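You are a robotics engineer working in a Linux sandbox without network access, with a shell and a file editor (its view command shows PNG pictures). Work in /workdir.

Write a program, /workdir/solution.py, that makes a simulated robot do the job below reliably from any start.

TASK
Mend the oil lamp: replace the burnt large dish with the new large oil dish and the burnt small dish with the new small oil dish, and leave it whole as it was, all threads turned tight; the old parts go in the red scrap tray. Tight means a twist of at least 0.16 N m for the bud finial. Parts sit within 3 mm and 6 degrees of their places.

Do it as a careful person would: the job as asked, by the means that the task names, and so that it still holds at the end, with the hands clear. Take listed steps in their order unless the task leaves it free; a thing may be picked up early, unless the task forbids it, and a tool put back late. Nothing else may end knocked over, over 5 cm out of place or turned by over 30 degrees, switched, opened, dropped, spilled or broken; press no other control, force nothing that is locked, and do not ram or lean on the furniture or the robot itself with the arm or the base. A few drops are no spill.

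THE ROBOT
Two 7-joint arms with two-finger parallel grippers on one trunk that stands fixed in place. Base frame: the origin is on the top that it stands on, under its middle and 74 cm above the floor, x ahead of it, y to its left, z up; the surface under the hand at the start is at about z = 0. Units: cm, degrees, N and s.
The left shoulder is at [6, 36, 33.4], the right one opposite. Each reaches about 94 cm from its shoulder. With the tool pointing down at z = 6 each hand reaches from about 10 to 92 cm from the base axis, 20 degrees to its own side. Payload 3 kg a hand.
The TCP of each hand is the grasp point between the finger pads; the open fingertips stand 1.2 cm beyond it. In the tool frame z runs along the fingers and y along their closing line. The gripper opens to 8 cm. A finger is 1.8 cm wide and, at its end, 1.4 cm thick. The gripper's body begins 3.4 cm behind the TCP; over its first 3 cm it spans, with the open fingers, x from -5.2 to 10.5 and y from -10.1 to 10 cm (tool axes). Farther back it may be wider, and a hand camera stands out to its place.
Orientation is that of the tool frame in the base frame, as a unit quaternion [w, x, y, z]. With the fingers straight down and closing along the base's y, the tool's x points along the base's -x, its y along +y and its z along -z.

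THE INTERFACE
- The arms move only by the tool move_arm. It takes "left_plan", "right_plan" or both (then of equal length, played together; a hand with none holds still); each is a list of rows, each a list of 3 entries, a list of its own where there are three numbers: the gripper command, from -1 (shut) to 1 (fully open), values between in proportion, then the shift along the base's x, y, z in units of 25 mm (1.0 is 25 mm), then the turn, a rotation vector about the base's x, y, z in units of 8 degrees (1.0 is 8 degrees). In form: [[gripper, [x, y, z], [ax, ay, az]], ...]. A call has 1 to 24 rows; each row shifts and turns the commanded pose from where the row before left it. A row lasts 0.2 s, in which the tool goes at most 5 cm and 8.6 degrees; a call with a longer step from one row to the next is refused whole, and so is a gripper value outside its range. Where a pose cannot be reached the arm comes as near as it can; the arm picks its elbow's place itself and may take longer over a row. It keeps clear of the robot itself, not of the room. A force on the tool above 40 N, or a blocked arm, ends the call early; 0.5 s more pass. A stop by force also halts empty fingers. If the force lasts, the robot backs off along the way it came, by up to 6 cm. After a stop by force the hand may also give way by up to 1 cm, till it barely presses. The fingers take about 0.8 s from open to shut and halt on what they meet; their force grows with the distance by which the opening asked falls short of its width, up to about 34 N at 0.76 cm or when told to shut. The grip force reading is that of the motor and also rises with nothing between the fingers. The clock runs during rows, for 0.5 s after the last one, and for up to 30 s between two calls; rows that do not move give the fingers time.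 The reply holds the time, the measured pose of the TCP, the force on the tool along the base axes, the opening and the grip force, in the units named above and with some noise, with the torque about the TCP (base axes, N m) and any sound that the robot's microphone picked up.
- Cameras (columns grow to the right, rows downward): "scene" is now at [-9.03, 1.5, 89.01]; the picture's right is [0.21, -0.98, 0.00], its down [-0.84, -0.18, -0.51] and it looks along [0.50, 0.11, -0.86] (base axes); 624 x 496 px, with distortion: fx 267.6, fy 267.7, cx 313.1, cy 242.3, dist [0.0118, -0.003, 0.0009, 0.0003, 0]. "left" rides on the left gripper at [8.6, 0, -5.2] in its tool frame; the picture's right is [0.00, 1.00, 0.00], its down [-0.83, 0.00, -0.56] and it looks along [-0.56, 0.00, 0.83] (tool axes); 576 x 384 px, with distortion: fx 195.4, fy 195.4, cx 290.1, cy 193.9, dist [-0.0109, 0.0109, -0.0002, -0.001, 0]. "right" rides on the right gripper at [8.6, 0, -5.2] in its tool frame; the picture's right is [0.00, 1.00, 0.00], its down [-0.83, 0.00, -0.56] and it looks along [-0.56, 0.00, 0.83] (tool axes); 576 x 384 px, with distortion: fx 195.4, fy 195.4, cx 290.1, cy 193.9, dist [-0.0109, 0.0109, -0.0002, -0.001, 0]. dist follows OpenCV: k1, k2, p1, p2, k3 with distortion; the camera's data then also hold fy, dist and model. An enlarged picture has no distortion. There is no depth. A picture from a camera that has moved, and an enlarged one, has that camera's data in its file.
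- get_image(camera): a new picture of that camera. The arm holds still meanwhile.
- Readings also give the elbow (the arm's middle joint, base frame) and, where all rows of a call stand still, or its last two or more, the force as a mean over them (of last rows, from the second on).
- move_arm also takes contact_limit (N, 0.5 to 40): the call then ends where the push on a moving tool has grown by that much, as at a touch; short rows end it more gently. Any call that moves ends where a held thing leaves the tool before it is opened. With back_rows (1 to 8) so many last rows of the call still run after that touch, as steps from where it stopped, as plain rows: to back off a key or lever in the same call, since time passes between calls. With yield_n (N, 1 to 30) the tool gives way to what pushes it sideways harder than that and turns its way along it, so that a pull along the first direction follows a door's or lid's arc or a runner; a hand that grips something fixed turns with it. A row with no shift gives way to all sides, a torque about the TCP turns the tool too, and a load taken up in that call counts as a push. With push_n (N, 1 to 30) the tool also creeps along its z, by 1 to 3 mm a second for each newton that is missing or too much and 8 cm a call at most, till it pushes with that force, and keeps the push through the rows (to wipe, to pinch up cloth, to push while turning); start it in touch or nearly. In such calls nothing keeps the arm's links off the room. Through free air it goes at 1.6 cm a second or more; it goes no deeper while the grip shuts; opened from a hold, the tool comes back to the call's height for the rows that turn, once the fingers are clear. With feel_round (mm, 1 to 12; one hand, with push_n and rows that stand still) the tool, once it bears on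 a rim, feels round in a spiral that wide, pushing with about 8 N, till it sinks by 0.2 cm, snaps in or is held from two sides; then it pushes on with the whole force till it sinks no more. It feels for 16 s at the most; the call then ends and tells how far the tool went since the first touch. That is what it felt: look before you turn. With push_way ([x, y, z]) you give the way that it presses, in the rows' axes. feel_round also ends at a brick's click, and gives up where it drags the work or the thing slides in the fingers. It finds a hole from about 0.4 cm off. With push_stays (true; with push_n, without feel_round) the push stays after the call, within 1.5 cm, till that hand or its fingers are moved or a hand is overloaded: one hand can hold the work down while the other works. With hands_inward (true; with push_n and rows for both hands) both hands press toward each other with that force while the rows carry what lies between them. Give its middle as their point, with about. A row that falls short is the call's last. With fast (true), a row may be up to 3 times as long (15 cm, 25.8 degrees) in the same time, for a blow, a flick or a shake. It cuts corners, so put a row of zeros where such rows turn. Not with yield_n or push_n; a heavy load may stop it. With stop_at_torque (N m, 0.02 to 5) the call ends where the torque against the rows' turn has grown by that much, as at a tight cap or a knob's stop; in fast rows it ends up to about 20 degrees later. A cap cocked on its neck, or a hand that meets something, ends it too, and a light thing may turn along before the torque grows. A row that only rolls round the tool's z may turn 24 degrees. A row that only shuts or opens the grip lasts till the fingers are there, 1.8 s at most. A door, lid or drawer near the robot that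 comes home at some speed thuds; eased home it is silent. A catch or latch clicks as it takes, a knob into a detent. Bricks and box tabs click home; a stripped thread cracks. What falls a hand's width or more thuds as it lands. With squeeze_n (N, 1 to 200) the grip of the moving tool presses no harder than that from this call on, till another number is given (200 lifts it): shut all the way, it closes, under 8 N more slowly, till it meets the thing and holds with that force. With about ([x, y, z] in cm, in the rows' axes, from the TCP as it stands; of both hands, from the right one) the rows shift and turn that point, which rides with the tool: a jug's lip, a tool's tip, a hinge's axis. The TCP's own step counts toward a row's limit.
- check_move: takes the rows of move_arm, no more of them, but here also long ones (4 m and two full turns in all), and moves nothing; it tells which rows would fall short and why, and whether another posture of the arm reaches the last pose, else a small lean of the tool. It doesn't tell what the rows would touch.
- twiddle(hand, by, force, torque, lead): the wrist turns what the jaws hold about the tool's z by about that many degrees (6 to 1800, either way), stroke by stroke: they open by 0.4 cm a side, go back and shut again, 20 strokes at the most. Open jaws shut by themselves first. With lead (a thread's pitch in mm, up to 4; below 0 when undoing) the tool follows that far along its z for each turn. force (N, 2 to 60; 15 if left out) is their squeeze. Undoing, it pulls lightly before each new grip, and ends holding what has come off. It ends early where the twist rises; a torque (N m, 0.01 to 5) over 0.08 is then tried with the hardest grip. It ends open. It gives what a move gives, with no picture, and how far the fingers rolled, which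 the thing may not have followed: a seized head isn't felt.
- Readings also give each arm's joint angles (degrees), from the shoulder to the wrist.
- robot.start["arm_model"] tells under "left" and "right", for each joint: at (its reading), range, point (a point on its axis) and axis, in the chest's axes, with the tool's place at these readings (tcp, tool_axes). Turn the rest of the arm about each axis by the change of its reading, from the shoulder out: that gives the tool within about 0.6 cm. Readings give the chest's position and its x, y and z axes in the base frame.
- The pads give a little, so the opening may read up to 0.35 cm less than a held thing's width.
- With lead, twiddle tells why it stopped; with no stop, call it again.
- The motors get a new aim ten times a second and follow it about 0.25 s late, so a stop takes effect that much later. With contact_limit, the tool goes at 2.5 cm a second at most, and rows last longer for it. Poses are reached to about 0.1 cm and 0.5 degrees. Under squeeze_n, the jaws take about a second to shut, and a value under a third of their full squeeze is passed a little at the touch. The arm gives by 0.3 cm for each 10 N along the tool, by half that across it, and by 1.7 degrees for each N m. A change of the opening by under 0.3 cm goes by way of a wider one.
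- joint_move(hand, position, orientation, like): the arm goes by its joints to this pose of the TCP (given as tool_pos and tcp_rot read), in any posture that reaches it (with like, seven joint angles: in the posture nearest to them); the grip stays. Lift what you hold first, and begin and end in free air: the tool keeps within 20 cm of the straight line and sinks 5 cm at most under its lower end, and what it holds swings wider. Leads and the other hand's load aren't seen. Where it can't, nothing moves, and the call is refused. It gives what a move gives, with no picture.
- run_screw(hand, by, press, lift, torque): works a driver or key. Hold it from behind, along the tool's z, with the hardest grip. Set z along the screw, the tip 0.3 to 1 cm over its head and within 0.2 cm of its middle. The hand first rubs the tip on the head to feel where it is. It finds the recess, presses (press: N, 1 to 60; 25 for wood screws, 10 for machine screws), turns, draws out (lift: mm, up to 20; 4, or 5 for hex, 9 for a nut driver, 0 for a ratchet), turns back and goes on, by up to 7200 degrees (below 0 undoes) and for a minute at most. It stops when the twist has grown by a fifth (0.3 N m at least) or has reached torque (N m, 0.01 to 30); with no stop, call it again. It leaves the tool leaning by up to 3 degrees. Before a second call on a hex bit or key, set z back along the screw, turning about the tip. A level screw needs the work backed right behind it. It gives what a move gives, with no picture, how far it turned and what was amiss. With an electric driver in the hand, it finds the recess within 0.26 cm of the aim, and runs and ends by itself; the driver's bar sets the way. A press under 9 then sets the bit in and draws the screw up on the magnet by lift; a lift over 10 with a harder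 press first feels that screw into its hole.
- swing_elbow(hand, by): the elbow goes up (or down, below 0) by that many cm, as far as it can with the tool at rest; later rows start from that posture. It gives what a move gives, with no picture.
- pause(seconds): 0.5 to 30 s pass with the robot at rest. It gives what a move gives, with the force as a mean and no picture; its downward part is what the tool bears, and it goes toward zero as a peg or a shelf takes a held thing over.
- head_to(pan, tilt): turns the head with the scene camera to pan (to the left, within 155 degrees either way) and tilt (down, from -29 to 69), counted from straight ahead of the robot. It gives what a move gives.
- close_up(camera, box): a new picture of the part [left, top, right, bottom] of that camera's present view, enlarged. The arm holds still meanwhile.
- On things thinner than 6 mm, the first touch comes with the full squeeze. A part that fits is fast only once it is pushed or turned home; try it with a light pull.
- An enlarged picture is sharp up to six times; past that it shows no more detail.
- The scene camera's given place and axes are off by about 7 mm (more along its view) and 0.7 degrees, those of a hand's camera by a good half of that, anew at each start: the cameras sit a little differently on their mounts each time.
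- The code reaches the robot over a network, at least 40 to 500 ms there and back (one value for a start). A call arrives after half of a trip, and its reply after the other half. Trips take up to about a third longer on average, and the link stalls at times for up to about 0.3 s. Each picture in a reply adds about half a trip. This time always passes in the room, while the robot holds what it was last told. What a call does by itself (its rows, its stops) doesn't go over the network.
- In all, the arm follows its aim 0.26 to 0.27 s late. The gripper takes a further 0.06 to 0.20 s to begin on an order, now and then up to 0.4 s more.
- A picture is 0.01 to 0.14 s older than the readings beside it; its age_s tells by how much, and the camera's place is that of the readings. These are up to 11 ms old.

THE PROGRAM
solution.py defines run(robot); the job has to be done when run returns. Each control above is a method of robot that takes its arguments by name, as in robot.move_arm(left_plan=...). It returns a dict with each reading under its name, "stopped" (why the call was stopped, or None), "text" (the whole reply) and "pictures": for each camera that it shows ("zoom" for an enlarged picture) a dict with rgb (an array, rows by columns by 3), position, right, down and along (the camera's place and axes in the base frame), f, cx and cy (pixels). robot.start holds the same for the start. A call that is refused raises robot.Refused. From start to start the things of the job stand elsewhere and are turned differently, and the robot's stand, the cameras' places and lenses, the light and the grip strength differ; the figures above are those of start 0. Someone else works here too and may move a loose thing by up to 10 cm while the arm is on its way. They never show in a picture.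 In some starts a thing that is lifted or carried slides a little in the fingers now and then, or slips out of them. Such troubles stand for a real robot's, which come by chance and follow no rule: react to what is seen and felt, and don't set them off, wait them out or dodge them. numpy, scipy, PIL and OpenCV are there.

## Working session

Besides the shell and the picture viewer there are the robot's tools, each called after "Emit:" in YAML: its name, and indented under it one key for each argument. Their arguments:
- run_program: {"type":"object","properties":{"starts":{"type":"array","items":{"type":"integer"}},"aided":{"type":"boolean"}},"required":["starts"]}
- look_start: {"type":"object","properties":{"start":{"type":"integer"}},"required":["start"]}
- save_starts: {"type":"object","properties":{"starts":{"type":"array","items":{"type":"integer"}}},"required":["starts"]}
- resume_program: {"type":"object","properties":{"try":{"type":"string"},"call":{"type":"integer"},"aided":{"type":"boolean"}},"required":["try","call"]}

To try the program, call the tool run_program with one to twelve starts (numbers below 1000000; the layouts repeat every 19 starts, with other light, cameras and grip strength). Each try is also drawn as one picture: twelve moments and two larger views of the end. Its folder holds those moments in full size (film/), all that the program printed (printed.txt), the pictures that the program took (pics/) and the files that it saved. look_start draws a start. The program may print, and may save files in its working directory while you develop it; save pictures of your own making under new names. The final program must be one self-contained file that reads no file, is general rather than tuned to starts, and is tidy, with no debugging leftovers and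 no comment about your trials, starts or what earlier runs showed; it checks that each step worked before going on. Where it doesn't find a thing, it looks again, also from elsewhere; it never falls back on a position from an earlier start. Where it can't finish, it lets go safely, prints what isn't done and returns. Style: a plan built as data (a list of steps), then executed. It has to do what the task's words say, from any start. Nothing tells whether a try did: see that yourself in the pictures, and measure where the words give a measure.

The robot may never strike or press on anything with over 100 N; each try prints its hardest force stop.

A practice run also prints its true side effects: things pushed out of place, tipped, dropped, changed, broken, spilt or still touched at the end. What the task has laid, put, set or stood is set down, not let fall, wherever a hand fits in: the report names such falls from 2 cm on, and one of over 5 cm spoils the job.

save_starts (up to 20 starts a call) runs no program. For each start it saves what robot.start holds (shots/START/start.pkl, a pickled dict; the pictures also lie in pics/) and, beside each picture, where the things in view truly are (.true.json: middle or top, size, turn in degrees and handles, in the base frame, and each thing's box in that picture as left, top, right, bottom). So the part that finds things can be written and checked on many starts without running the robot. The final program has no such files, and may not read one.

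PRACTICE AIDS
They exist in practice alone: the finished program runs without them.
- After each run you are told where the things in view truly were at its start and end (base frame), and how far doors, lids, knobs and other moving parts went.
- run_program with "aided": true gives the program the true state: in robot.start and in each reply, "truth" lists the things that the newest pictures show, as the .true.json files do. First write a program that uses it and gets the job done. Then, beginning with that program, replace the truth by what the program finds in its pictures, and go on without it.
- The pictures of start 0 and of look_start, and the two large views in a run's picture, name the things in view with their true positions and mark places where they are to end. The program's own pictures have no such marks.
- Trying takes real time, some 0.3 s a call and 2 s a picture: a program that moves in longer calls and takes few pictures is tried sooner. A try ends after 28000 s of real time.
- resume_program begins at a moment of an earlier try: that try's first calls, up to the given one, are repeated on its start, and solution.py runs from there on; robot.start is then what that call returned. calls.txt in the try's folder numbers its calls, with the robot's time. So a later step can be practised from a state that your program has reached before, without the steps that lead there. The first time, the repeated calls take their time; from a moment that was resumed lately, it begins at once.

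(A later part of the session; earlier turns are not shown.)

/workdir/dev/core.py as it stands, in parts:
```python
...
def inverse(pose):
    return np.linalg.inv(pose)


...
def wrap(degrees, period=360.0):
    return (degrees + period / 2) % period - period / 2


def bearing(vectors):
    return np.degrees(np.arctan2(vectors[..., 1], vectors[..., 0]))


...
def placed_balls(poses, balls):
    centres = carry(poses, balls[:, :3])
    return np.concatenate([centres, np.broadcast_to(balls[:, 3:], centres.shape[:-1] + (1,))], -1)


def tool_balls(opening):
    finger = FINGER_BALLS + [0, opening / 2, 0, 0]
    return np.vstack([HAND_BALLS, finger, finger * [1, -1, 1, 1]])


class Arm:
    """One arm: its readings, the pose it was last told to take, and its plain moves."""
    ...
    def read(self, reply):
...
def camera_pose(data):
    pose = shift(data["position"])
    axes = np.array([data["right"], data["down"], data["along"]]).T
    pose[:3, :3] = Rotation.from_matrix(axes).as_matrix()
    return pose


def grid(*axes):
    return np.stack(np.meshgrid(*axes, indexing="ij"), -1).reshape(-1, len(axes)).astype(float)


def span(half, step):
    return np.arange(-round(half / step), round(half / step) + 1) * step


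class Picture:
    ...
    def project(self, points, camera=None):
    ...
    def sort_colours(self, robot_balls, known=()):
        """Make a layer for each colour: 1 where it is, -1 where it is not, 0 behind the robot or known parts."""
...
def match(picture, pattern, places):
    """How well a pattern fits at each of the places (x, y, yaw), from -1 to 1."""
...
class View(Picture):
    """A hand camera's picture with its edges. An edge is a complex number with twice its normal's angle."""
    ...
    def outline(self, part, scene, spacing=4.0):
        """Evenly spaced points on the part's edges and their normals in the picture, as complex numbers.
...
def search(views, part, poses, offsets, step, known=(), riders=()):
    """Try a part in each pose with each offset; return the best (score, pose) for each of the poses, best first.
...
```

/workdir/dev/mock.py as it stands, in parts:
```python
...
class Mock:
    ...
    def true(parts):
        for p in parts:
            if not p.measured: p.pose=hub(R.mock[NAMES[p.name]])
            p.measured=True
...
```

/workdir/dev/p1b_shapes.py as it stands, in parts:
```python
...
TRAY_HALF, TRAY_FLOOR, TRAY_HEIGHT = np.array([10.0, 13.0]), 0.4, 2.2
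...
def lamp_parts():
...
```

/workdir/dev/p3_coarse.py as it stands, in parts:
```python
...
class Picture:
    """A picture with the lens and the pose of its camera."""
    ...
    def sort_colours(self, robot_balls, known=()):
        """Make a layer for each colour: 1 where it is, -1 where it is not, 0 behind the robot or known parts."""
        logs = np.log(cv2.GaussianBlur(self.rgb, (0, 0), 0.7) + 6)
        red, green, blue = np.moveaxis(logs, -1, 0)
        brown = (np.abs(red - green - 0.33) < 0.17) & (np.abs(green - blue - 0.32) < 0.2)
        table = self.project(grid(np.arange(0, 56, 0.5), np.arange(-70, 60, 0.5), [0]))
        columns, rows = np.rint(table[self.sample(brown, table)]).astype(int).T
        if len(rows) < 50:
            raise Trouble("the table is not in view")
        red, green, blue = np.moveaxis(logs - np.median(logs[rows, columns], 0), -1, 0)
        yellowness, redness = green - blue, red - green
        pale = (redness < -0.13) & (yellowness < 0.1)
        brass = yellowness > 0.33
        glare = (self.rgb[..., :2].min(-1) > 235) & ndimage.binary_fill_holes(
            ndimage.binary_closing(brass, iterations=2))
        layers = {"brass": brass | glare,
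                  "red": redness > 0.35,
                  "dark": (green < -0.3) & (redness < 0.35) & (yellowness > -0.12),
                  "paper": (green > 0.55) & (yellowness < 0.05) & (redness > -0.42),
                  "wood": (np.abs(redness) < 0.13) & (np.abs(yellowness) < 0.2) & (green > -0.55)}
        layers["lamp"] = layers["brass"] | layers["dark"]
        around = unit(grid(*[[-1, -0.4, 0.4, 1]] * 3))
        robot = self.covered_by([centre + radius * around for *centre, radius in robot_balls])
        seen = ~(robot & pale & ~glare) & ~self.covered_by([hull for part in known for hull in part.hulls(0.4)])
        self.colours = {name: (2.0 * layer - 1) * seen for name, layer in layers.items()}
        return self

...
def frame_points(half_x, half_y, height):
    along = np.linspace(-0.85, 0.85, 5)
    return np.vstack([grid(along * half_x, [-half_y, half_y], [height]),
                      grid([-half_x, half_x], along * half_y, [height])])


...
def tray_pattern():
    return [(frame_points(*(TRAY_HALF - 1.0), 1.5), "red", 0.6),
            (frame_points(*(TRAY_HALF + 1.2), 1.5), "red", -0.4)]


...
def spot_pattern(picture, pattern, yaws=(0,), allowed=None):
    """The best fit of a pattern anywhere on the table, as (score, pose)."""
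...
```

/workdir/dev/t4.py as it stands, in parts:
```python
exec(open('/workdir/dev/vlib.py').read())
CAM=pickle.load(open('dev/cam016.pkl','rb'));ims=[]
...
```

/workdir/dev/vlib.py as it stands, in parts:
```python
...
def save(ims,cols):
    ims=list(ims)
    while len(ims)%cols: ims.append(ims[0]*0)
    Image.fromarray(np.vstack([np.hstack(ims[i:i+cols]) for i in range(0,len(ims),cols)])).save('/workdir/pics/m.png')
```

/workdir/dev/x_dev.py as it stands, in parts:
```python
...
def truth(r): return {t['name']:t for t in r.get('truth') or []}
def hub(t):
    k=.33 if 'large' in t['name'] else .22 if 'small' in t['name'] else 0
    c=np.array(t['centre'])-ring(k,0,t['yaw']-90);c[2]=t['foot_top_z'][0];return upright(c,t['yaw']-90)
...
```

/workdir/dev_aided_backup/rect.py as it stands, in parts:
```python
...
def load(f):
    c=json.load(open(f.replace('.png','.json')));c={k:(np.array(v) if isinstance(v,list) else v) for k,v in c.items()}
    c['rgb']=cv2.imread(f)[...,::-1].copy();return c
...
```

```bash
cd /workdir && ls runs/017_start0 | head -20; ls runs/017_start0 | wc -l; grep -n -B1 -A1 " tray \[" runs/017_start*/log.txt | cut -c1-170; cat dev/vv.py; cat dev/x_common.py; nproc
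```

```text
calls.txt
f002.pkl
f006.pkl
f007.pkl
f008.pkl
f009.pkl
f010.pkl
f011.pkl
f016.pkl
f017.pkl
f019.pkl
f020.pkl
f028.pkl
f029.pkl
f031.pkl
f032.pkl
f033.pkl
f034.pkl
f035.pkl
f036.pkl
144
runs/017_start0/log.txt-42-   v17 burnt small dish hand sup 0.89 0.89 err [ 0.03 -0.03 -0.03] lean 1.0/1
runs/017_start0/log.txt:43:   tray [0.42] [-0.42 -0.01] 0 -> 0.48 [ 2.71 -2.44] 87
runs/017_start0/log.txt-44-   v19 burnt small dish hand sup 0.89 0.89 err [0.09 0.03 0.06] lean 0.8/1
--
runs/017_start0/log.txt-65-   v29 burnt small dish hand sup 0.87 0.87 err [-0.01 -0.01 -0.  ] lean 0.6/1
runs/017_start0/log.txt:66:   tray [0.17] [ 2.71 -2.44] 87 -> 0.49 [3.43 2.66] -89
runs/017_start0/log.txt-67-   v31 burnt small dish hand sup 0.84 0.84 err [-0.02  0.03  0.02] lean 0.1/0
--
runs/017_start0/log.txt-84-   v38 burnt large dish hand sup 0.89 0.89 err [-0.02  0.02  0.07] lean 1.7/2
runs/017_start0/log.txt:85:   tray [0.25] [3.43 2.66] -89 -> 0.6 [-0.2 -0.5] 4
runs/017_start0/log.txt-86-   v40 burnt large dish hand sup 0.88 0.88 err [ 0.03  0.02 -0.02] lean 0.6/0
--
runs/017_start0/log.txt-95-Trouble: the burnt large dish does not go all the way down
runs/017_start0/log.txt:96:   tray [0.23] [-0.2 -0.5] 4 -> 0.33 [0.64 1.28] -72
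runs/017_start0/log.txt-97-   v42 burnt large dish hand sup 0.80 0.80 err [-0.19  0.01 -0.1 ] lean 10.6/12 BIG
--
runs/017_start12/log.txt-33-   v10 burnt small dish hand sup 0.80 0.80 err [-0.05 -0.06 -0.01] lean 0.1/1
runs/017_start12/log.txt:34:   tray [0.51] [ 0.32 -0.11] 0 -> 0.54 [-0.69 -0.42] 2
runs/017_start12/log.txt-35-   v12 burnt small dish hand sup 0.80 0.80 err [ 0.01 -0.04  0.03] lean 1.0/1
--
runs/017_start12/log.txt-52-   v19 burnt large dish hand sup 0.82 0.82 err [-0.03 -0.04 -0.05] lean 0.3/0
runs/017_start12/log.txt:53:   tray [0.43] [ 0.32 -0.11] 0 -> 0.36 [-12.43   1.34] -22
runs/017_start12/log.txt-54-   v21 burnt large dish hand sup 0.87 0.87 err [-0.08 -0.04  0.03] lean 0.3/0
--
runs/017_start12/log.txt-158-   v71 burnt small dish hand sup 0.87 0.87 err [-0.03 -0.03  0.05] lean 0.5/1
runs/017_start12/log.txt:159:   tray [0.42] [ 0.32 -0.11] 0 -> 0.35 [0.36 0.92] -65
runs/017_start12/log.txt-160-   v73 burnt small dish hand sup 0.88 0.88 err [-0.04 -0.14  0.01] lean 2.1/2
--
runs/017_start16/log.txt-63-   v18 burnt small dish hand sup 0.86 0.86 err [-0.05  0.14  0.23] lean 2.7/2 BIG
runs/017_start16/log.txt:64:   tray [0.41] [0.36 1.  ] -7 -> 0.56 [-0.5 -0.2] 5
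runs/017_start16/log.txt-65-   v20 burnt small dish hand sup 0.86 0.86 err [0.05 0.07 0.22] lean 0.4/1 BIG
--
runs/017_start16/log.txt-106-   v32 burnt large dish hand sup 0.86 0.86 err [ 0.12 -0.04  0.24] lean 1.1/1 BIG
runs/017_start16/log.txt:107:   tray [0.21] [-0.5 -0.2] 5 -> 0.38 [ 0.2 -0.3] 4
runs/017_start16/log.txt-108-   v34 burnt large dish hand sup 0.85 0.85 err [ 0.17 -0.04  0.21] lean 0.2/0 BIG
--
runs/017_start4/log.txt-35-   v14 burnt small dish hand sup 0.86 0.86 err [-0.03  0.1  -0.03] lean 1.0/1
runs/017_start4/log.txt:36:   tray [0.31] [-0.48  0.85] 0 -> 0.49 [-1.27 -1.8 ] 1
runs/017_start4/log.txt-37-   v16 burnt small dish hand sup 0.82 0.82 err [ 0.04  0.13 -0.01] lean 0.8/0
--
runs/017_start4/log.txt-61-   v29 burnt small dish hand sup 0.86 0.86 err [-0.06 -0.21  0.  ] lean 0.5/1 BIG
runs/017_start4/log.txt:62:   tray [0.39] [-1.27 -1.8 ] 1 -> 0.63 [1.3 1. ] 6
runs/017_start4/log.txt-63-   v31 burnt small dish hand sup 0.85 0.85 err [-0.09 -0.12  0.04] lean 0.1/0
--
runs/017_start4/log.txt-80-   v38 burnt large dish hand sup 0.91 0.91 err [0.01 0.13 0.01] lean 1.3/1
runs/017_start4/log.txt:81:   tray [0.16] [1.3 1. ] 6 -> 0.34 [ 5.  -5.2] -7
runs/017_start4/log.txt-82-   v40 burnt large dish hand sup 0.82 0.82 err [ 0.05  0.15 -0.02] lean 1.1/1
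--
runs/017_start5/log.txt-35-   v14 burnt small dish hand sup 0.85 0.85 err [-0.06  0.1  -0.08] lean 2.8/2
runs/017_start5/log.txt:36:   tray [0.37] [-0.37  0.49] -3 -> 0.45 [-0.13 -0.05] -3
runs/017_start5/log.txt-37-   v16 burnt small dish hand sup 0.85 0.85 err [-0.03 -0.23  0.09] lean 3.1/3 BIG
--
runs/017_start5/log.txt-58-   v23 burnt large dish hand sup 0.89 0.89 err [ 0.15  0.12 -0.01] lean 1.2/1 BIG
runs/017_start5/log.txt:59:   tray [0.52] [-0.13 -0.05] -3 -> 0.58 [ 0.48 -0.16] 0
runs/017_start5/log.txt-60-   v25 burnt large dish hand sup 0.82 0.82 err [ 0.05 -0.1  -0.  ] lean 0.4/0
--
runs/017_start9/log.txt-32-   v10 burnt small dish hand sup 0.89 0.89 err [0.04 0.01 0.03] lean 2.4/2
runs/017_start9/log.txt:33:   tray [0.32] [ 0.41 -0.21] -5 -> 0.41 [0.15 0.23] 2
runs/017_start9/log.txt-34-   v12 burnt small dish hand sup 0.90 0.90 err [-0.02  0.    0.07] lean 0.2/0
--
runs/017_start9/log.txt-51-   v19 burnt large dish hand sup 0.83 0.83 err [-0.01 -0.04 -0.02] lean 2.4/2
runs/017_start9/log.txt:52:   tray [0.52] [0.15 0.23] 2 -> 0.57 [-0.78 -0.13] 0
runs/017_start9/log.txt-53-   v21 burnt large dish hand sup 0.84 0.84 err [-0.04  0.02  0.05] lean 0.6/0
import pickle,sys,numpy as np,cv2
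from PIL import Image
run=sys.argv[1];cols=int(sys.argv[2]);s=float(sys.argv[3])
ims=[cv2.resize(pickle.load(open(f'runs/{run}/v{int(n):03d}.pkl','rb'))['pic']['rgb'],None,fx=s,fy=s,interpolation=cv2.INTER_CUBIC) for n in sys.argv[4:]]
while len(ims)%cols: ims.append(ims[0]*0)
Image.fromarray(np.vstack([np.hstack(ims[i:i+cols]) for i in range(0,len(ims),cols)])).save('pics/m.png')
np.set_printoptions(suppress=True,precision=2,linewidth=200)
def truth(r): return {t['name']:t for t in r['truth']}
def brief(r,*names):
    t=truth(r);print('   TRUE',{k:(v['centre'],v['yaw'],v['tilt']) for k,v in t.items() if 'centre' in v and any(n in k for n in names)})
def hub(t):
    k=.33 if 'large' in t['name'] else .22 if 'small' in t['name'] else 0
    c=np.array(t['centre'])-ring(k,0,t['yaw']-90);c[2]=t['foot_top_z'][0];return upright(c,t['yaw']-90)
def show(A,tag='',st=None):
    d,w=difference(A.aim,A.pose)
    print(tag,A.pose[:3,3],'err',d,w.round(1),'F',A.force,'M',A.moment,'w',A.width,A.angles.round().astype(int),(st or '')[:70])
def rimg(r,h,az,side,tilt=25):
    return turn(Z,az)@shift([r,0,h])@turn(Y,tilt)@turn(Z,90*side)@FINGERS_DOWN
def sweep(A,goal):
    s0,s1=A.chain.spin(A.aim),A.chain.spin(goal)
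    a=A.aim@turn(Z,s0);b=goal@turn(Z,s1);d,w=difference(a,b)
    n=int(max(length(d)/4,(length(w)+abs(s1-s0))/8))+1
    P=[nudged(a,d*k/n,w*k/n)@turn(Z,-(s0+(s1-s0)*k/n)) for k in range(1,n+1)]
    e=A.chain.solve(np.array(P))[1]
    assert e[2:].min(initial=0)>-8,e
    st=A.follow(P+[goal]);assert not st,st
def zoom(A,p,radius):
    c=carry(A.pose,np.array([[8.6,0,-5.2]]))[0]; M=A.pose[:3,:3]@np.array([[0,1,0],[-.8274,0,-.5617],[-.5617,0,.8274]]).T
    v=M.T@(np.array(p)-c)
    u=195.4*v[:2]/v[2]+[290,194]
    h=min(192,max(32,195.4*radius/v[2]));w=h*1.5
    u=np.clip(u,[w,h],[576-w,384-h])
    return A.robot.close_up(camera=A.name,box=[int(u[0]-w),int(u[1]-h),int(u[0]+w),int(u[1]+h)])
NAMES={'foot':'oil lamp foot','stem':'lamp stem','finial':'bud finial','new large dish':'large oil dish','new small dish':'small oil dish','burnt large dish':'burnt large dish','burnt small dish':'burnt small dish'}
2
```

View /workdir/start0/pics/000_scene.png

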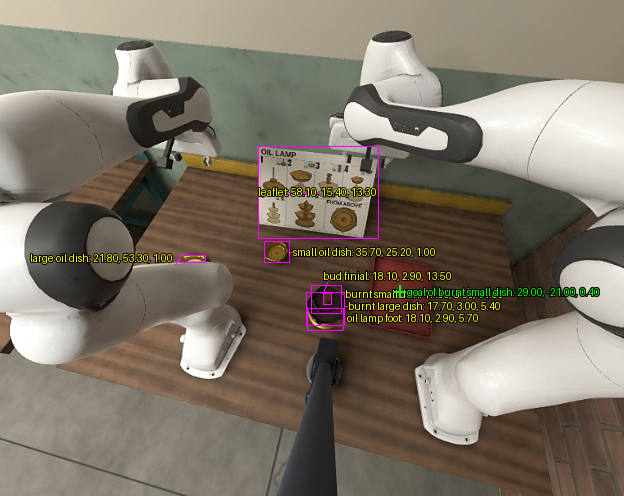

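```bash
cd /workdir && cat > /tmp/tv.py <<'E'
import pickle,sys,numpy as np,cv2
from PIL import Image
L=[('0',18),('0',39),('12',11),('12',20),('16',19),('16',33),('4',15),('4',39),('5',15),('5',24),('9',11),('9',20)]
ims=[pickle.load(open(f'runs/017_start{s}/v{n:03d}.pkl','rb'))['pic']['rgb'] for s,n in L]
Image.fromarray(np.vstack([np.hstack(ims[i:i+3]) for i in range(0,12,3)])).save('pics/m.png')
d=pickle.load(open(f'runs/017_start0/v018.pkl','rb'));print(d['truth']['red scrap tray'])
E
python3 /tmp/tv.py
```

```text
{'name': 'red scrap tray', 'centre': [29.0, -21.1, 1.1], 'size': [20.0, 26.0, 2.2], 'yaw': -90.0, 'tilt': 0, 'foot_top_z': [0.0, 2.2]}
```

View /workdir/pics/m.png

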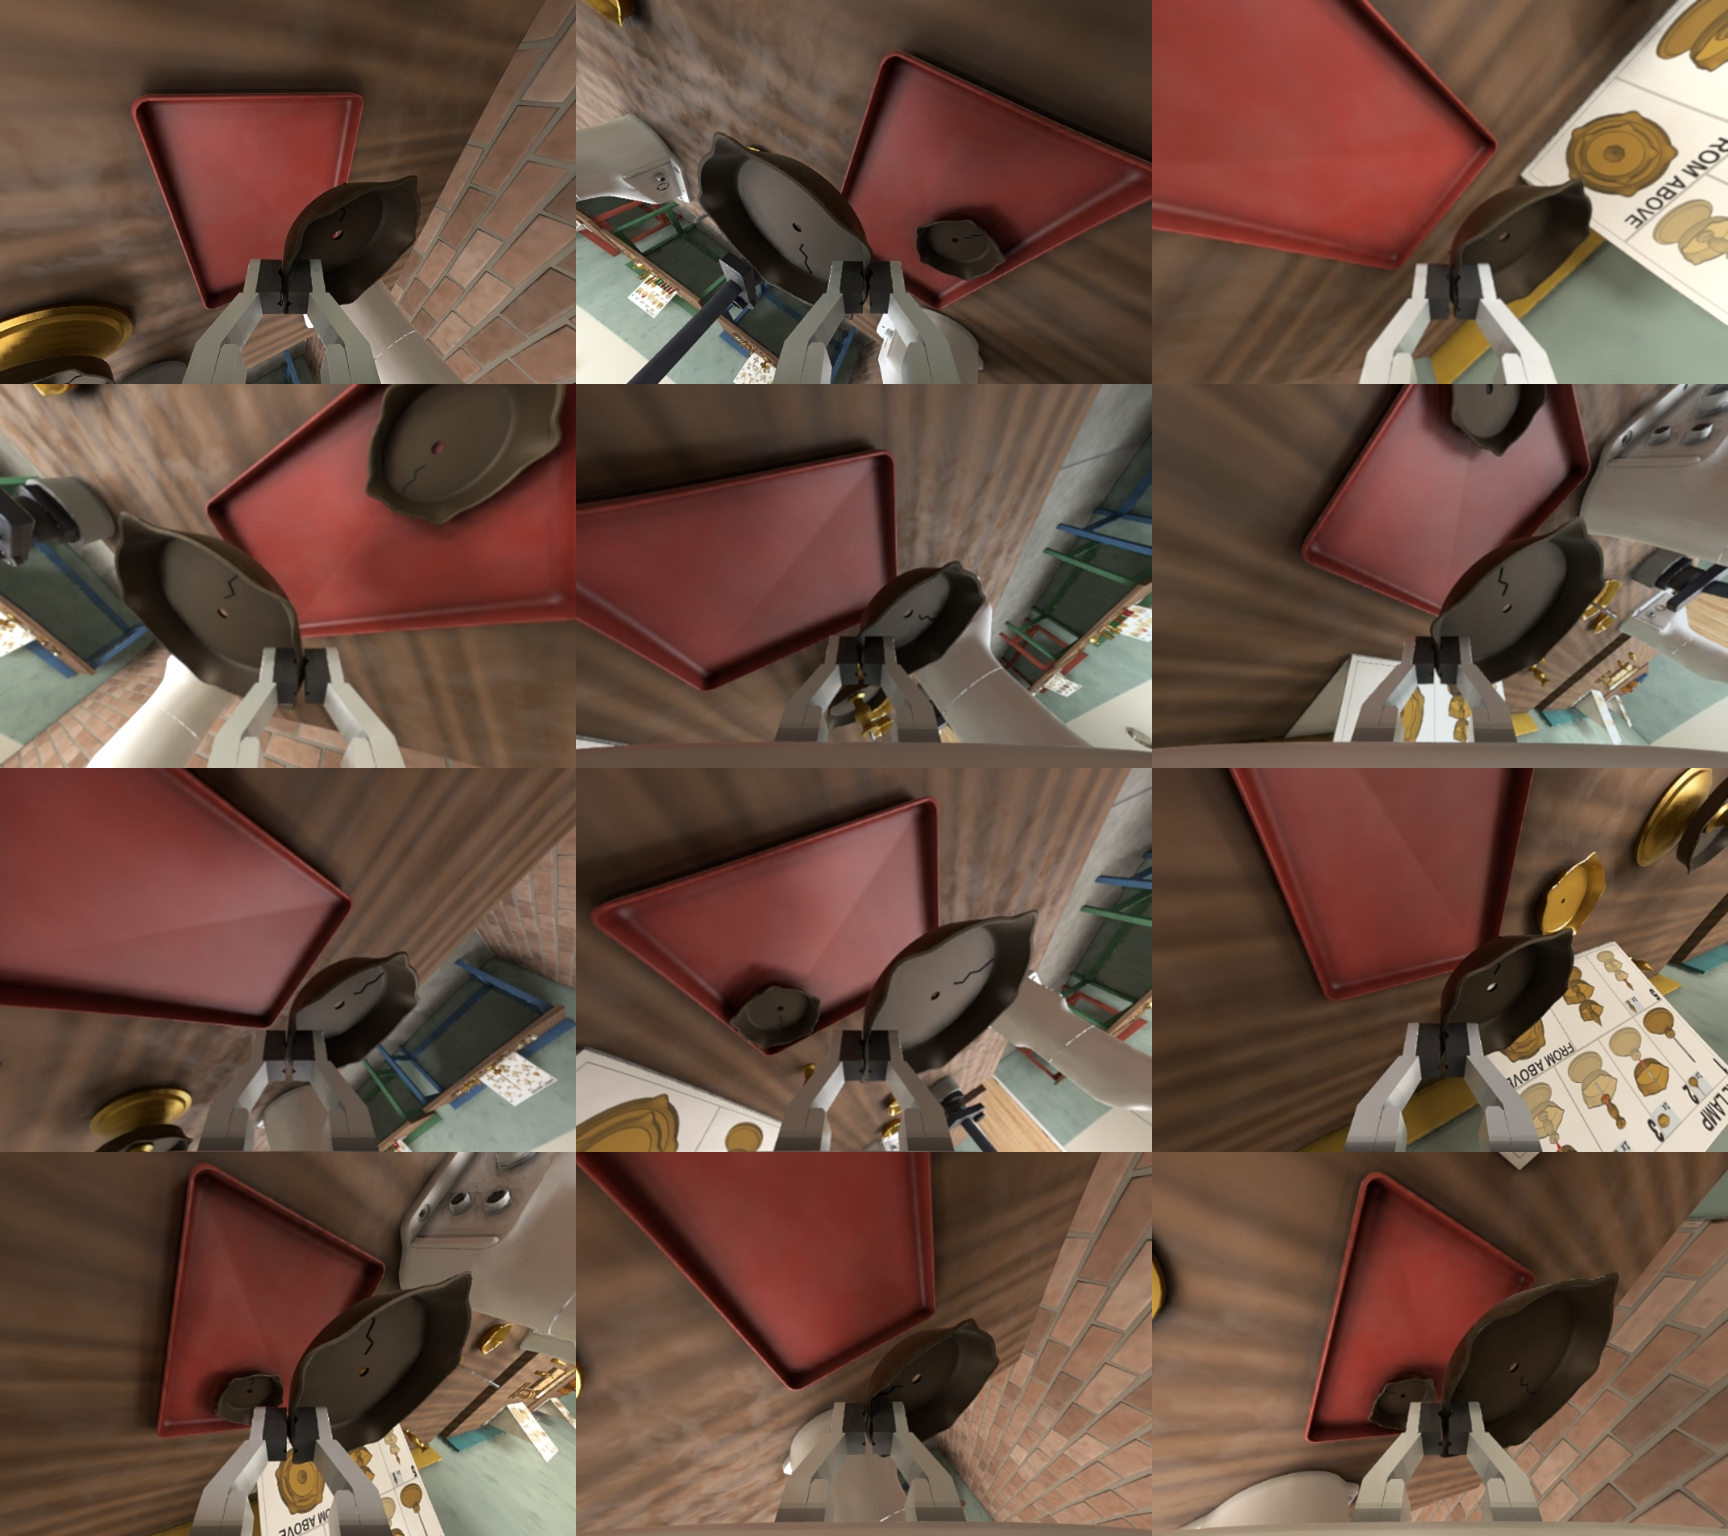

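```bash
cd /workdir && cat > dev/vlib.py <<'E'
import pickle,glob,sys,time,re,os
from PIL import Image
for f in 'p1_base p1b_shapes p2_motion p2b_room p3_coarse p3b_edges p4_eye x_common'.split(): exec(compile(open(f'/workdir/dev/{f}.py').read(),f,'exec'))
def load(run,n,err=True):
    d=pickle.load(open(f'/workdir/runs/{run}/v{int(n):03d}.pkl','rb'))
    tool=d['tool'] if 'tool' in d else camera_pose(d['pic'])@inverse(d['given'])
    v=View(d['pic'],tool,d['width']);v.d=d;v.truth=d['truth']
    if err and 'error' in d: v.pose=v.pose@d['error']
    P={p.name:p for p in lamp_parts()};parts=[]
    f=f'/workdir/runs/{run}/f{int(n):03d}.pkl'
    for name,place,pose in (pickle.load(open(f,'rb')) if os.path.exists(f) else d['parts']):
        p=P[name];p.place=place;p.pose=pose;parts.append(p)
    return v,parts
def overlay(v,parts,s=1.6,scene=None):
    im=cv2.resize(v.rgb.astype(np.uint8),None,fx=s,fy=s,interpolation=cv2.INTER_CUBIC)
    for p in parts:
        for x,y in (v.project(v.outline(p,scene or parts)[0])+.5)*s-.5: cv2.circle(im,(int(x*16),int(y*16)),14,(0,255,255),-1,cv2.LINE_AA,4)
    return im
def save(ims,cols):
    ims=list(ims)
    while len(ims)%cols: ims.append(ims[0]*0)
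    Image.fromarray(np.vstack([np.hstack(ims[i:i+cols]) for i in range(0,len(ims),cols)])).save('/workdir/pics/m.png')
E
cat > /tmp/tv.py <<'E'
exec(open('/workdir/dev/vlib.py').read())
ims=[]
for log in sorted(glob.glob('runs/017*/log.txt')):
    run=log.split('/')[1];L=open(log).read().split('\n')
    for i,l in enumerate(L):
        if l.startswith('   tray'):
            n=int(re.search(r'v(\d+)',L[i+1])[1])
            v,_=load(run,n-1);v2,(p,)=load(run,n);p.pose=v.tool@inverse(v2.tool)@p.pose
            t=v.truth['red scrap tray']
            v.sort_colours(placed_balls(v.tool,tool_balls(v.opening))+[0,0,0,2.5],[p])
            pat=[(grid(span(TRAY_HALF[0]-.3,.47),span(TRAY_HALF[1]-.3,.47),[2.0]),'red',1)]
            pl=np.array([*t['centre'][:2],t['yaw']])+grid(span(3,.4),span(3,.4),span(10,1))
            s=match(v,pat,pl);b=pl[s>=s.max()-.002].mean(0)-[*t['centre'][:2],t['yaw']]
            print(run,n-1,round(s.max(),2),b)
            ims.append(np.repeat(((v.colours['red']+1)*127).astype(np.uint8)[::2,::2,None],3,2))
save(ims,5)
E
OPENBLAS_NUM_THREADS=1 python3 /tmp/tv.py
```

```text
017_start0 18 0.34 [0. 0. 0.]
017_start0 30 0.69 [0. 0. 0.]
017_start0 39 0.29 [ 0.  0. -1.]
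017_start0 41 0.17 [0.4 0.4 0. ]
017_start12 11 0.75 [0. 0. 0.]
017_start12 20 0.34 [3.2 0.  1. ]
017_start12 72 0.11 [ 0.  -0.4 -1. ]
017_start16 19 0.08 [0.4 0.  1.5]
017_start16 33 -0.28 [ 0.  -0.4  2.5]
017_start4 15 -0.21 [3.2 3.2 0. ]
017_start4 30 0.77 [ 0.   0.  -0.5]
017_start4 39 -0.17 [0. 0. 0.]
017_start5 15 0.27 [ 0.  -0.4  2. ]
017_start5 24 0.35 [0.  0.  0.5]
017_start9 11 0.5 [0.2  0.   0.25]
017_start9 20 0.35 [ 0.  -0.4  1. ]
```

View /workdir/pics/m.png

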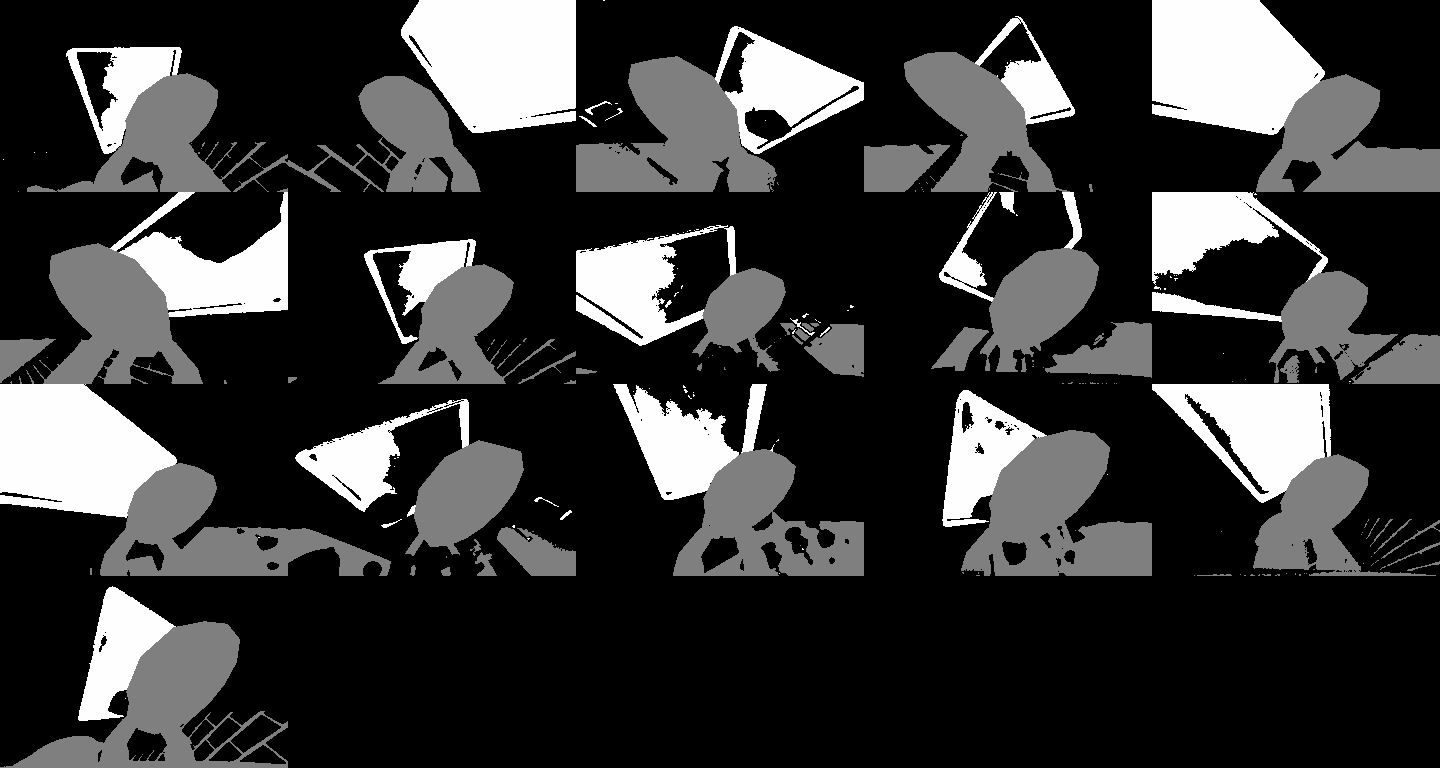

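```bash
cd /workdir && sed -i 's/"red": redness > 0.35,/"red": (redness > 0) \& (redness - yellowness > 0.28),/' dev/p3_coarse.py && OPENBLAS_NUM_THREADS=1 python3 /tmp/tv.py; cat dev/t_coarse.py; ls runs/017_start0/pics | head; ls runs
```

```text
017_start0 18 0.52 [0.2 0.  0. ]
017_start0 30 0.72 [0. 0. 0.]
017_start0 39 0.48 [0. 0. 0.]
017_start0 41 0.41 [0.4 0.  0. ]
017_start12 11 0.76 [0. 0. 0.]
017_start12 20 0.44 [ 1.  0. -1.]
017_start12 72 0.35 [0.4 0.  0. ]
017_start16 19 0.81 [0.4 0.  0.5]
017_start16 33 0.41 [ 0.  -0.4  2. ]
017_start4 15 0.76 [-0.2 -0.2  0. ]
017_start4 30 0.79 [-0.2 -0.2  0. ]
017_start4 39 0.39 [ 0.   0.  -0.5]
017_start5 15 0.55 [ 0.4  0.  -1. ]
017_start5 24 0.4 [0.  0.  0.5]
017_start9 11 0.6 [0.  0.  0.5]
017_start9 20 0.37 [0. 0. 1.]
import pickle,json,time
exec(open('dev/p1_base.py').read());exec(open('dev/p2_motion.py').read())
LEAFLET_HALF_WIDTH, LEAFLET_HALF_DEPTH, LEAFLET_HEIGHT = 21.0, 9.65, 26.5
TRAY_HALF=np.array([10.,13.])
exec(open('dev/p3_coarse.py').read());exec(open('dev/x_common.py').read())
for i in range(38):
    class R: start=pickle.load(open(f'shots/{i}/start.pkl','rb'))
    T={t['name']:t for t in json.load(open(f'shots/{i}/pics/000_scene.true.json'))['things']}
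    balls=np.vstack([Arm(R,n).balls() for n in ('left','right')]+[[(6,s*36,z,r) for s in (1,-1) for z,r in ((5,10),(18,9),(33,13))]])
    t0=time.time()
    p=Picture(R.start['pictures']['scene']).sort_colours(balls)
    w=spot_wall(p);o=f'{i} wall {bearing(w[0]):.0f} {w[1]} {w[2]:.0f} |'
    for n,pat,yaws in (('oil lamp foot',lamp_pattern(),[0]),('large oil dish',dish_pattern(5.9,'brass'),[0]),('small oil dish',dish_pattern(4.2,'brass'),[0]),('scrap',tray_pattern(),np.arange(0,180,10)),('leaflet',leaflet_pattern(),bearing(w[0])+span(30,5))):
        s,P=spot_pattern(p,pat,yaws)
        if n in T:
            c=T[n].get('centre',T[n].get('top'));o+=f' {n[:5]} {s:.2f} {length(P[:2,3]-c[:2]):.1f}'
            if len(yaws)>1:o+=f" {wrap(bearing(P[:,0])-T[n]['yaw']+(90 if n=='leaflet' else 0),180):.0f}"
        else: o+=f' {n[:5]} {s:.2f} ?{P[:2,3]}'
    print(o,f'{time.time()-t0:.1f}s')
000_left.json
000_left.png
000_right.json
000_right.png
000_scene.json
000_scene.png
004_scene.json
004_scene.png
007_left.json
007_left.png
002_start7
003_start7
004_start7
005_start1
006_start1
007_start1
008_start1
009_start1
010_start1
012_start15
012_start16
012_start18
013_start16
014_start16
015_start0
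015_start10
015_start11
015_start12
015_start15
015_start16
015_start2
015_start3
015_start4
015_start5
015_start6
015_start9
016_start0
016_start12
016_start15
016_start16
016_start2
016_start4
016_start5
016_start9
017_start0
017_start12
017_start16
017_start4
017_start5
017_start9
```

View /workdir/pics/m.png

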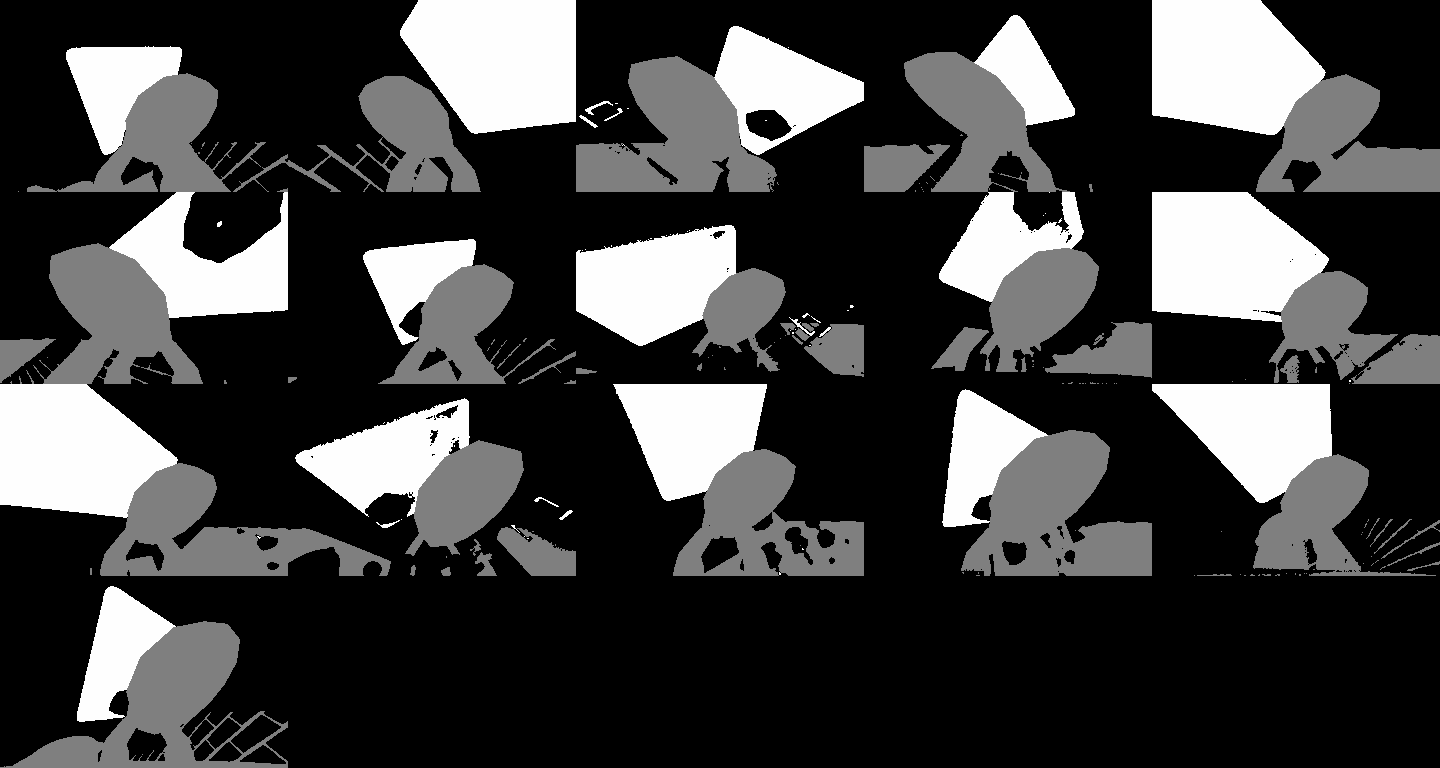

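```bash
cd /workdir && python3 - <<'E'
import re
p='dev/p3_coarse.py';s=open(p).read()
s=s.replace('''    return [(frame_points(*(TRAY_HALF - 1.0), 1.5), "red", 0.6),
            (frame_points(*(TRAY_HALF + 1.2), 1.5), "red", -0.4)]''','''    inside = grid(*(np.linspace(-half, half, round(half)) for half in TRAY_HALF - 0.4), [2.0])
    return [(inside, "red", 0.85), (frame_points(*(TRAY_HALF + 0.6), 2.0), "red", -0.15)]''')
s=s.replace('redness - yellowness > 0.28','redness - yellowness > 0.25')
open(p,'w').write(s)
E
cat > /tmp/tv.py <<'E'
exec(open('/workdir/dev/vlib.py').read())
import json
def rep(tag,pic,t):
    t0=time.time();s,P=spot_pattern(pic,tray_pattern(),range(0,180,10))
    print(tag,round(s,2),P[:2,3]-t['centre'][:2],round(wrap(bearing(P[:3,0])-t['yaw'],180)),round(time.time()-t0,1),end=' | ')
for log in sorted(glob.glob('runs/017*/log.txt')):
    run=log.split('/')[1];L=open(log).read().split('\n')
    for i,l in enumerate(L):
        if l.startswith('   tray'):
            n=int(re.search(r'v(\d+)',L[i+1])[1])
            v,_=load(run,n-1);v2,(p,)=load(run,n);p.pose=v.tool@inverse(v2.tool)@p.pose
            K=[p]
            for q in lamp_parts():
                if q.colour=='dark' and q.name!=p.name and q.name in v.truth: q.pose=hub(v.truth[q.name]);K.append(q)
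            v.sort_colours(placed_balls(v.tool,tool_balls(v.opening))+[0,0,0,2.5],K)
            rep(run[9:],v,v.truth['red scrap tray'])
print()
for i in range(38):
    class R: start=pickle.load(open(f'shots/{i}/start.pkl','rb'))
    T={t['name']:t for t in json.load(open(f'shots/{i}/pics/000_scene.true.json'))['things']}
    balls=np.vstack([Arm(R,n).balls() for n in ('left','right')]+[[(6,s*36,z,8) for s in (1,-1) for z in (4,14,24)]])+[0,0,0,2.5]
    p=Picture(R.start['pictures']['scene']).sort_colours(balls)
    t=[v for k,v in T.items() if 'scrap' in k and 'centre' in v]
    if t: rep(i,p,t[0])
E
OPENBLAS_NUM_THREADS=1 python3 /tmp/tv.py
```

```text
0 0.43 [ 2.95 -3.  ] 90 1.4 | 0 0.66 [ 0.  -0.1] 2 1.3 | 0 0.55 [ 0.  -0.1] 2 1.2 | 0 0.4 [ 0.12 -0.34] 3 1.2 | 12 0.69 [ 0.  -0.2] 2 1.2 | 12 0.47 [2.31 0.03] 2 1.3 | 12 0.34 [ 2.96 -3.13] 90 1.2 | 16 0.78 [ 0.2  -0.05] 0 1.2 | 16 0.48 [ 0.1  -0.27] 1 1.2 | 4 0.69 [-0.38 -0.18] 0 1.1 | 4 0.72 [0.45 0.5 ] 0 1.0 | 4 0.54 [ 0.   -0.05] 0 1.0 | 5 0.51 [-0.02 -0.2 ] 0 1.0 | 5 0.46 [ 0.03 -0.27] 0 1.0 | 9 0.55 [-0.21 -0.15] 0 1.0 | 9 0.44 [-0.1  0.2] 0 1.1 | 
1 0.9 [1.1 0.8] 0 1.0 | 2 0.9 [ 2.54 -0.11] 0 1.1 | 3 0.89 [ 1.73 -1.  ] -2 1.0 | 4 0.88 [-1.1  0.4] 0 1.0 | 6 0.91 [-1.71 -0.33] 0 1.1 | 7 0.74 [-1.11 -0.49] -1 1.1 | 8 0.9 [ 0.92 -0.88] -1 1.1 | 9 0.78 [ 2.06 -0.4 ] 0 1.1 | 10 0.91 [-0.6  1.2] -2 1.1 | 11 0.86 [-0.76 -2.3 ] 0 1.1 | 12 0.94 [0.75 0.8 ] 0 1.1 | 13 0.96 [0.2 0.8] 1 1.0 | 14 0.77 [0.5 1.1] -2 1.0 | 15 0.72 [ 0.53 -1.07] -1 1.0 | 17 0.65 [-0.2  1.8] 3 1.0 | 18 0.46 [ 3.12 -0.96] 90 1.0 | 20 0.91 [-0.83  0.29] 0 0.9 | 21 0.93 [-0.85  1.27] -1 1.0 | 22 0.91 [ 0.2 -1. ] -2 1.0 | 23 0.9 [3.   1.13] 0 1.0 | 24 0.39 [1.67 1.78] -6 0.9 | 25 0.91 [ 1.31 -1.6 ] 0 1.0 | 26 0.77 [-0.6  1.6] 2 0.9 | 27 0.91 [ 1.8 -1.2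] 0 0.9 | 28 0.82 [0.67 1.47] 0 1.0 | 29 0.92 [-2.06  1.43] -1 1.0 | 30 0.88 [ 0.2 -1.4] 0 1.0 | 31 0.96 [-0.6 -0.6] 0 1.0 | 32 0.93 [-1.08  1.28] -1 1.0 | 33 0.77 [0.8  1.93] -2 1.0 | 34 0.67 [ 0.36 -1.16] -1 1.0 | 36 0.49 [ 1.14 -2.34] 0 1.0 | 37 0.61 [-1.4  0.6] 1 1.0 | 
```

```bash
cd /workdir && cat > /tmp/tv2.py <<'E'
exec(open('/workdir/dev/vlib.py').read())
import json
ims=[]
for d in sorted(glob.glob('runs/01[2567]*')):
    f=sorted(glob.glob(d+'/pics/*_scene.png'))
    if len(f)<2: continue
    j=json.load(open(f[1][:-3]+'json'));j['rgb']=np.array(Image.open(f[1]).convert('RGB'))
    p=Picture(j).sort_colours(np.array([(6,s*36,z,10.5) for s in (1,-1) for z in (4,14,24,34,44)]))
    s,P=spot_pattern(p,tray_pattern(),range(0,180,10));print(d[5:],round(s,2),end=' | ')
    if s<.72:
        im=j['rgb'].copy();im[p.colours['red']>0]=(255,0,255);ims.append(im)
save(ims[:6],3)
E
OPENBLAS_NUM_THREADS=1 python3 /tmp/tv2.py
```

```text
012_start15 0.27 | 012_start16 0.25 | 012_start18 0.37 | 015_start0 0.99 | 015_start10 0.88 | 015_start11 0.86 | 015_start12 0.94 | 015_start15 0.72 | 015_start16 0.32 | 015_start2 0.9 | 015_start3 0.89 | 015_start4 0.91 | 015_start5 0.36 | 015_start6 0.93 | 015_start9 0.77 | 016_start0 0.99 | 016_start12 0.94 | 016_start15 0.72 | 016_start16 0.32 | 016_start2 0.9 | 016_start4 0.91 | 016_start5 0.36 | 016_start9 0.77 | 017_start0 0.99 | 017_start12 0.94 | 017_start16 0.32 | 017_start4 0.91 | 017_start5 0.36 | 017_start9 0.77 | 
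```

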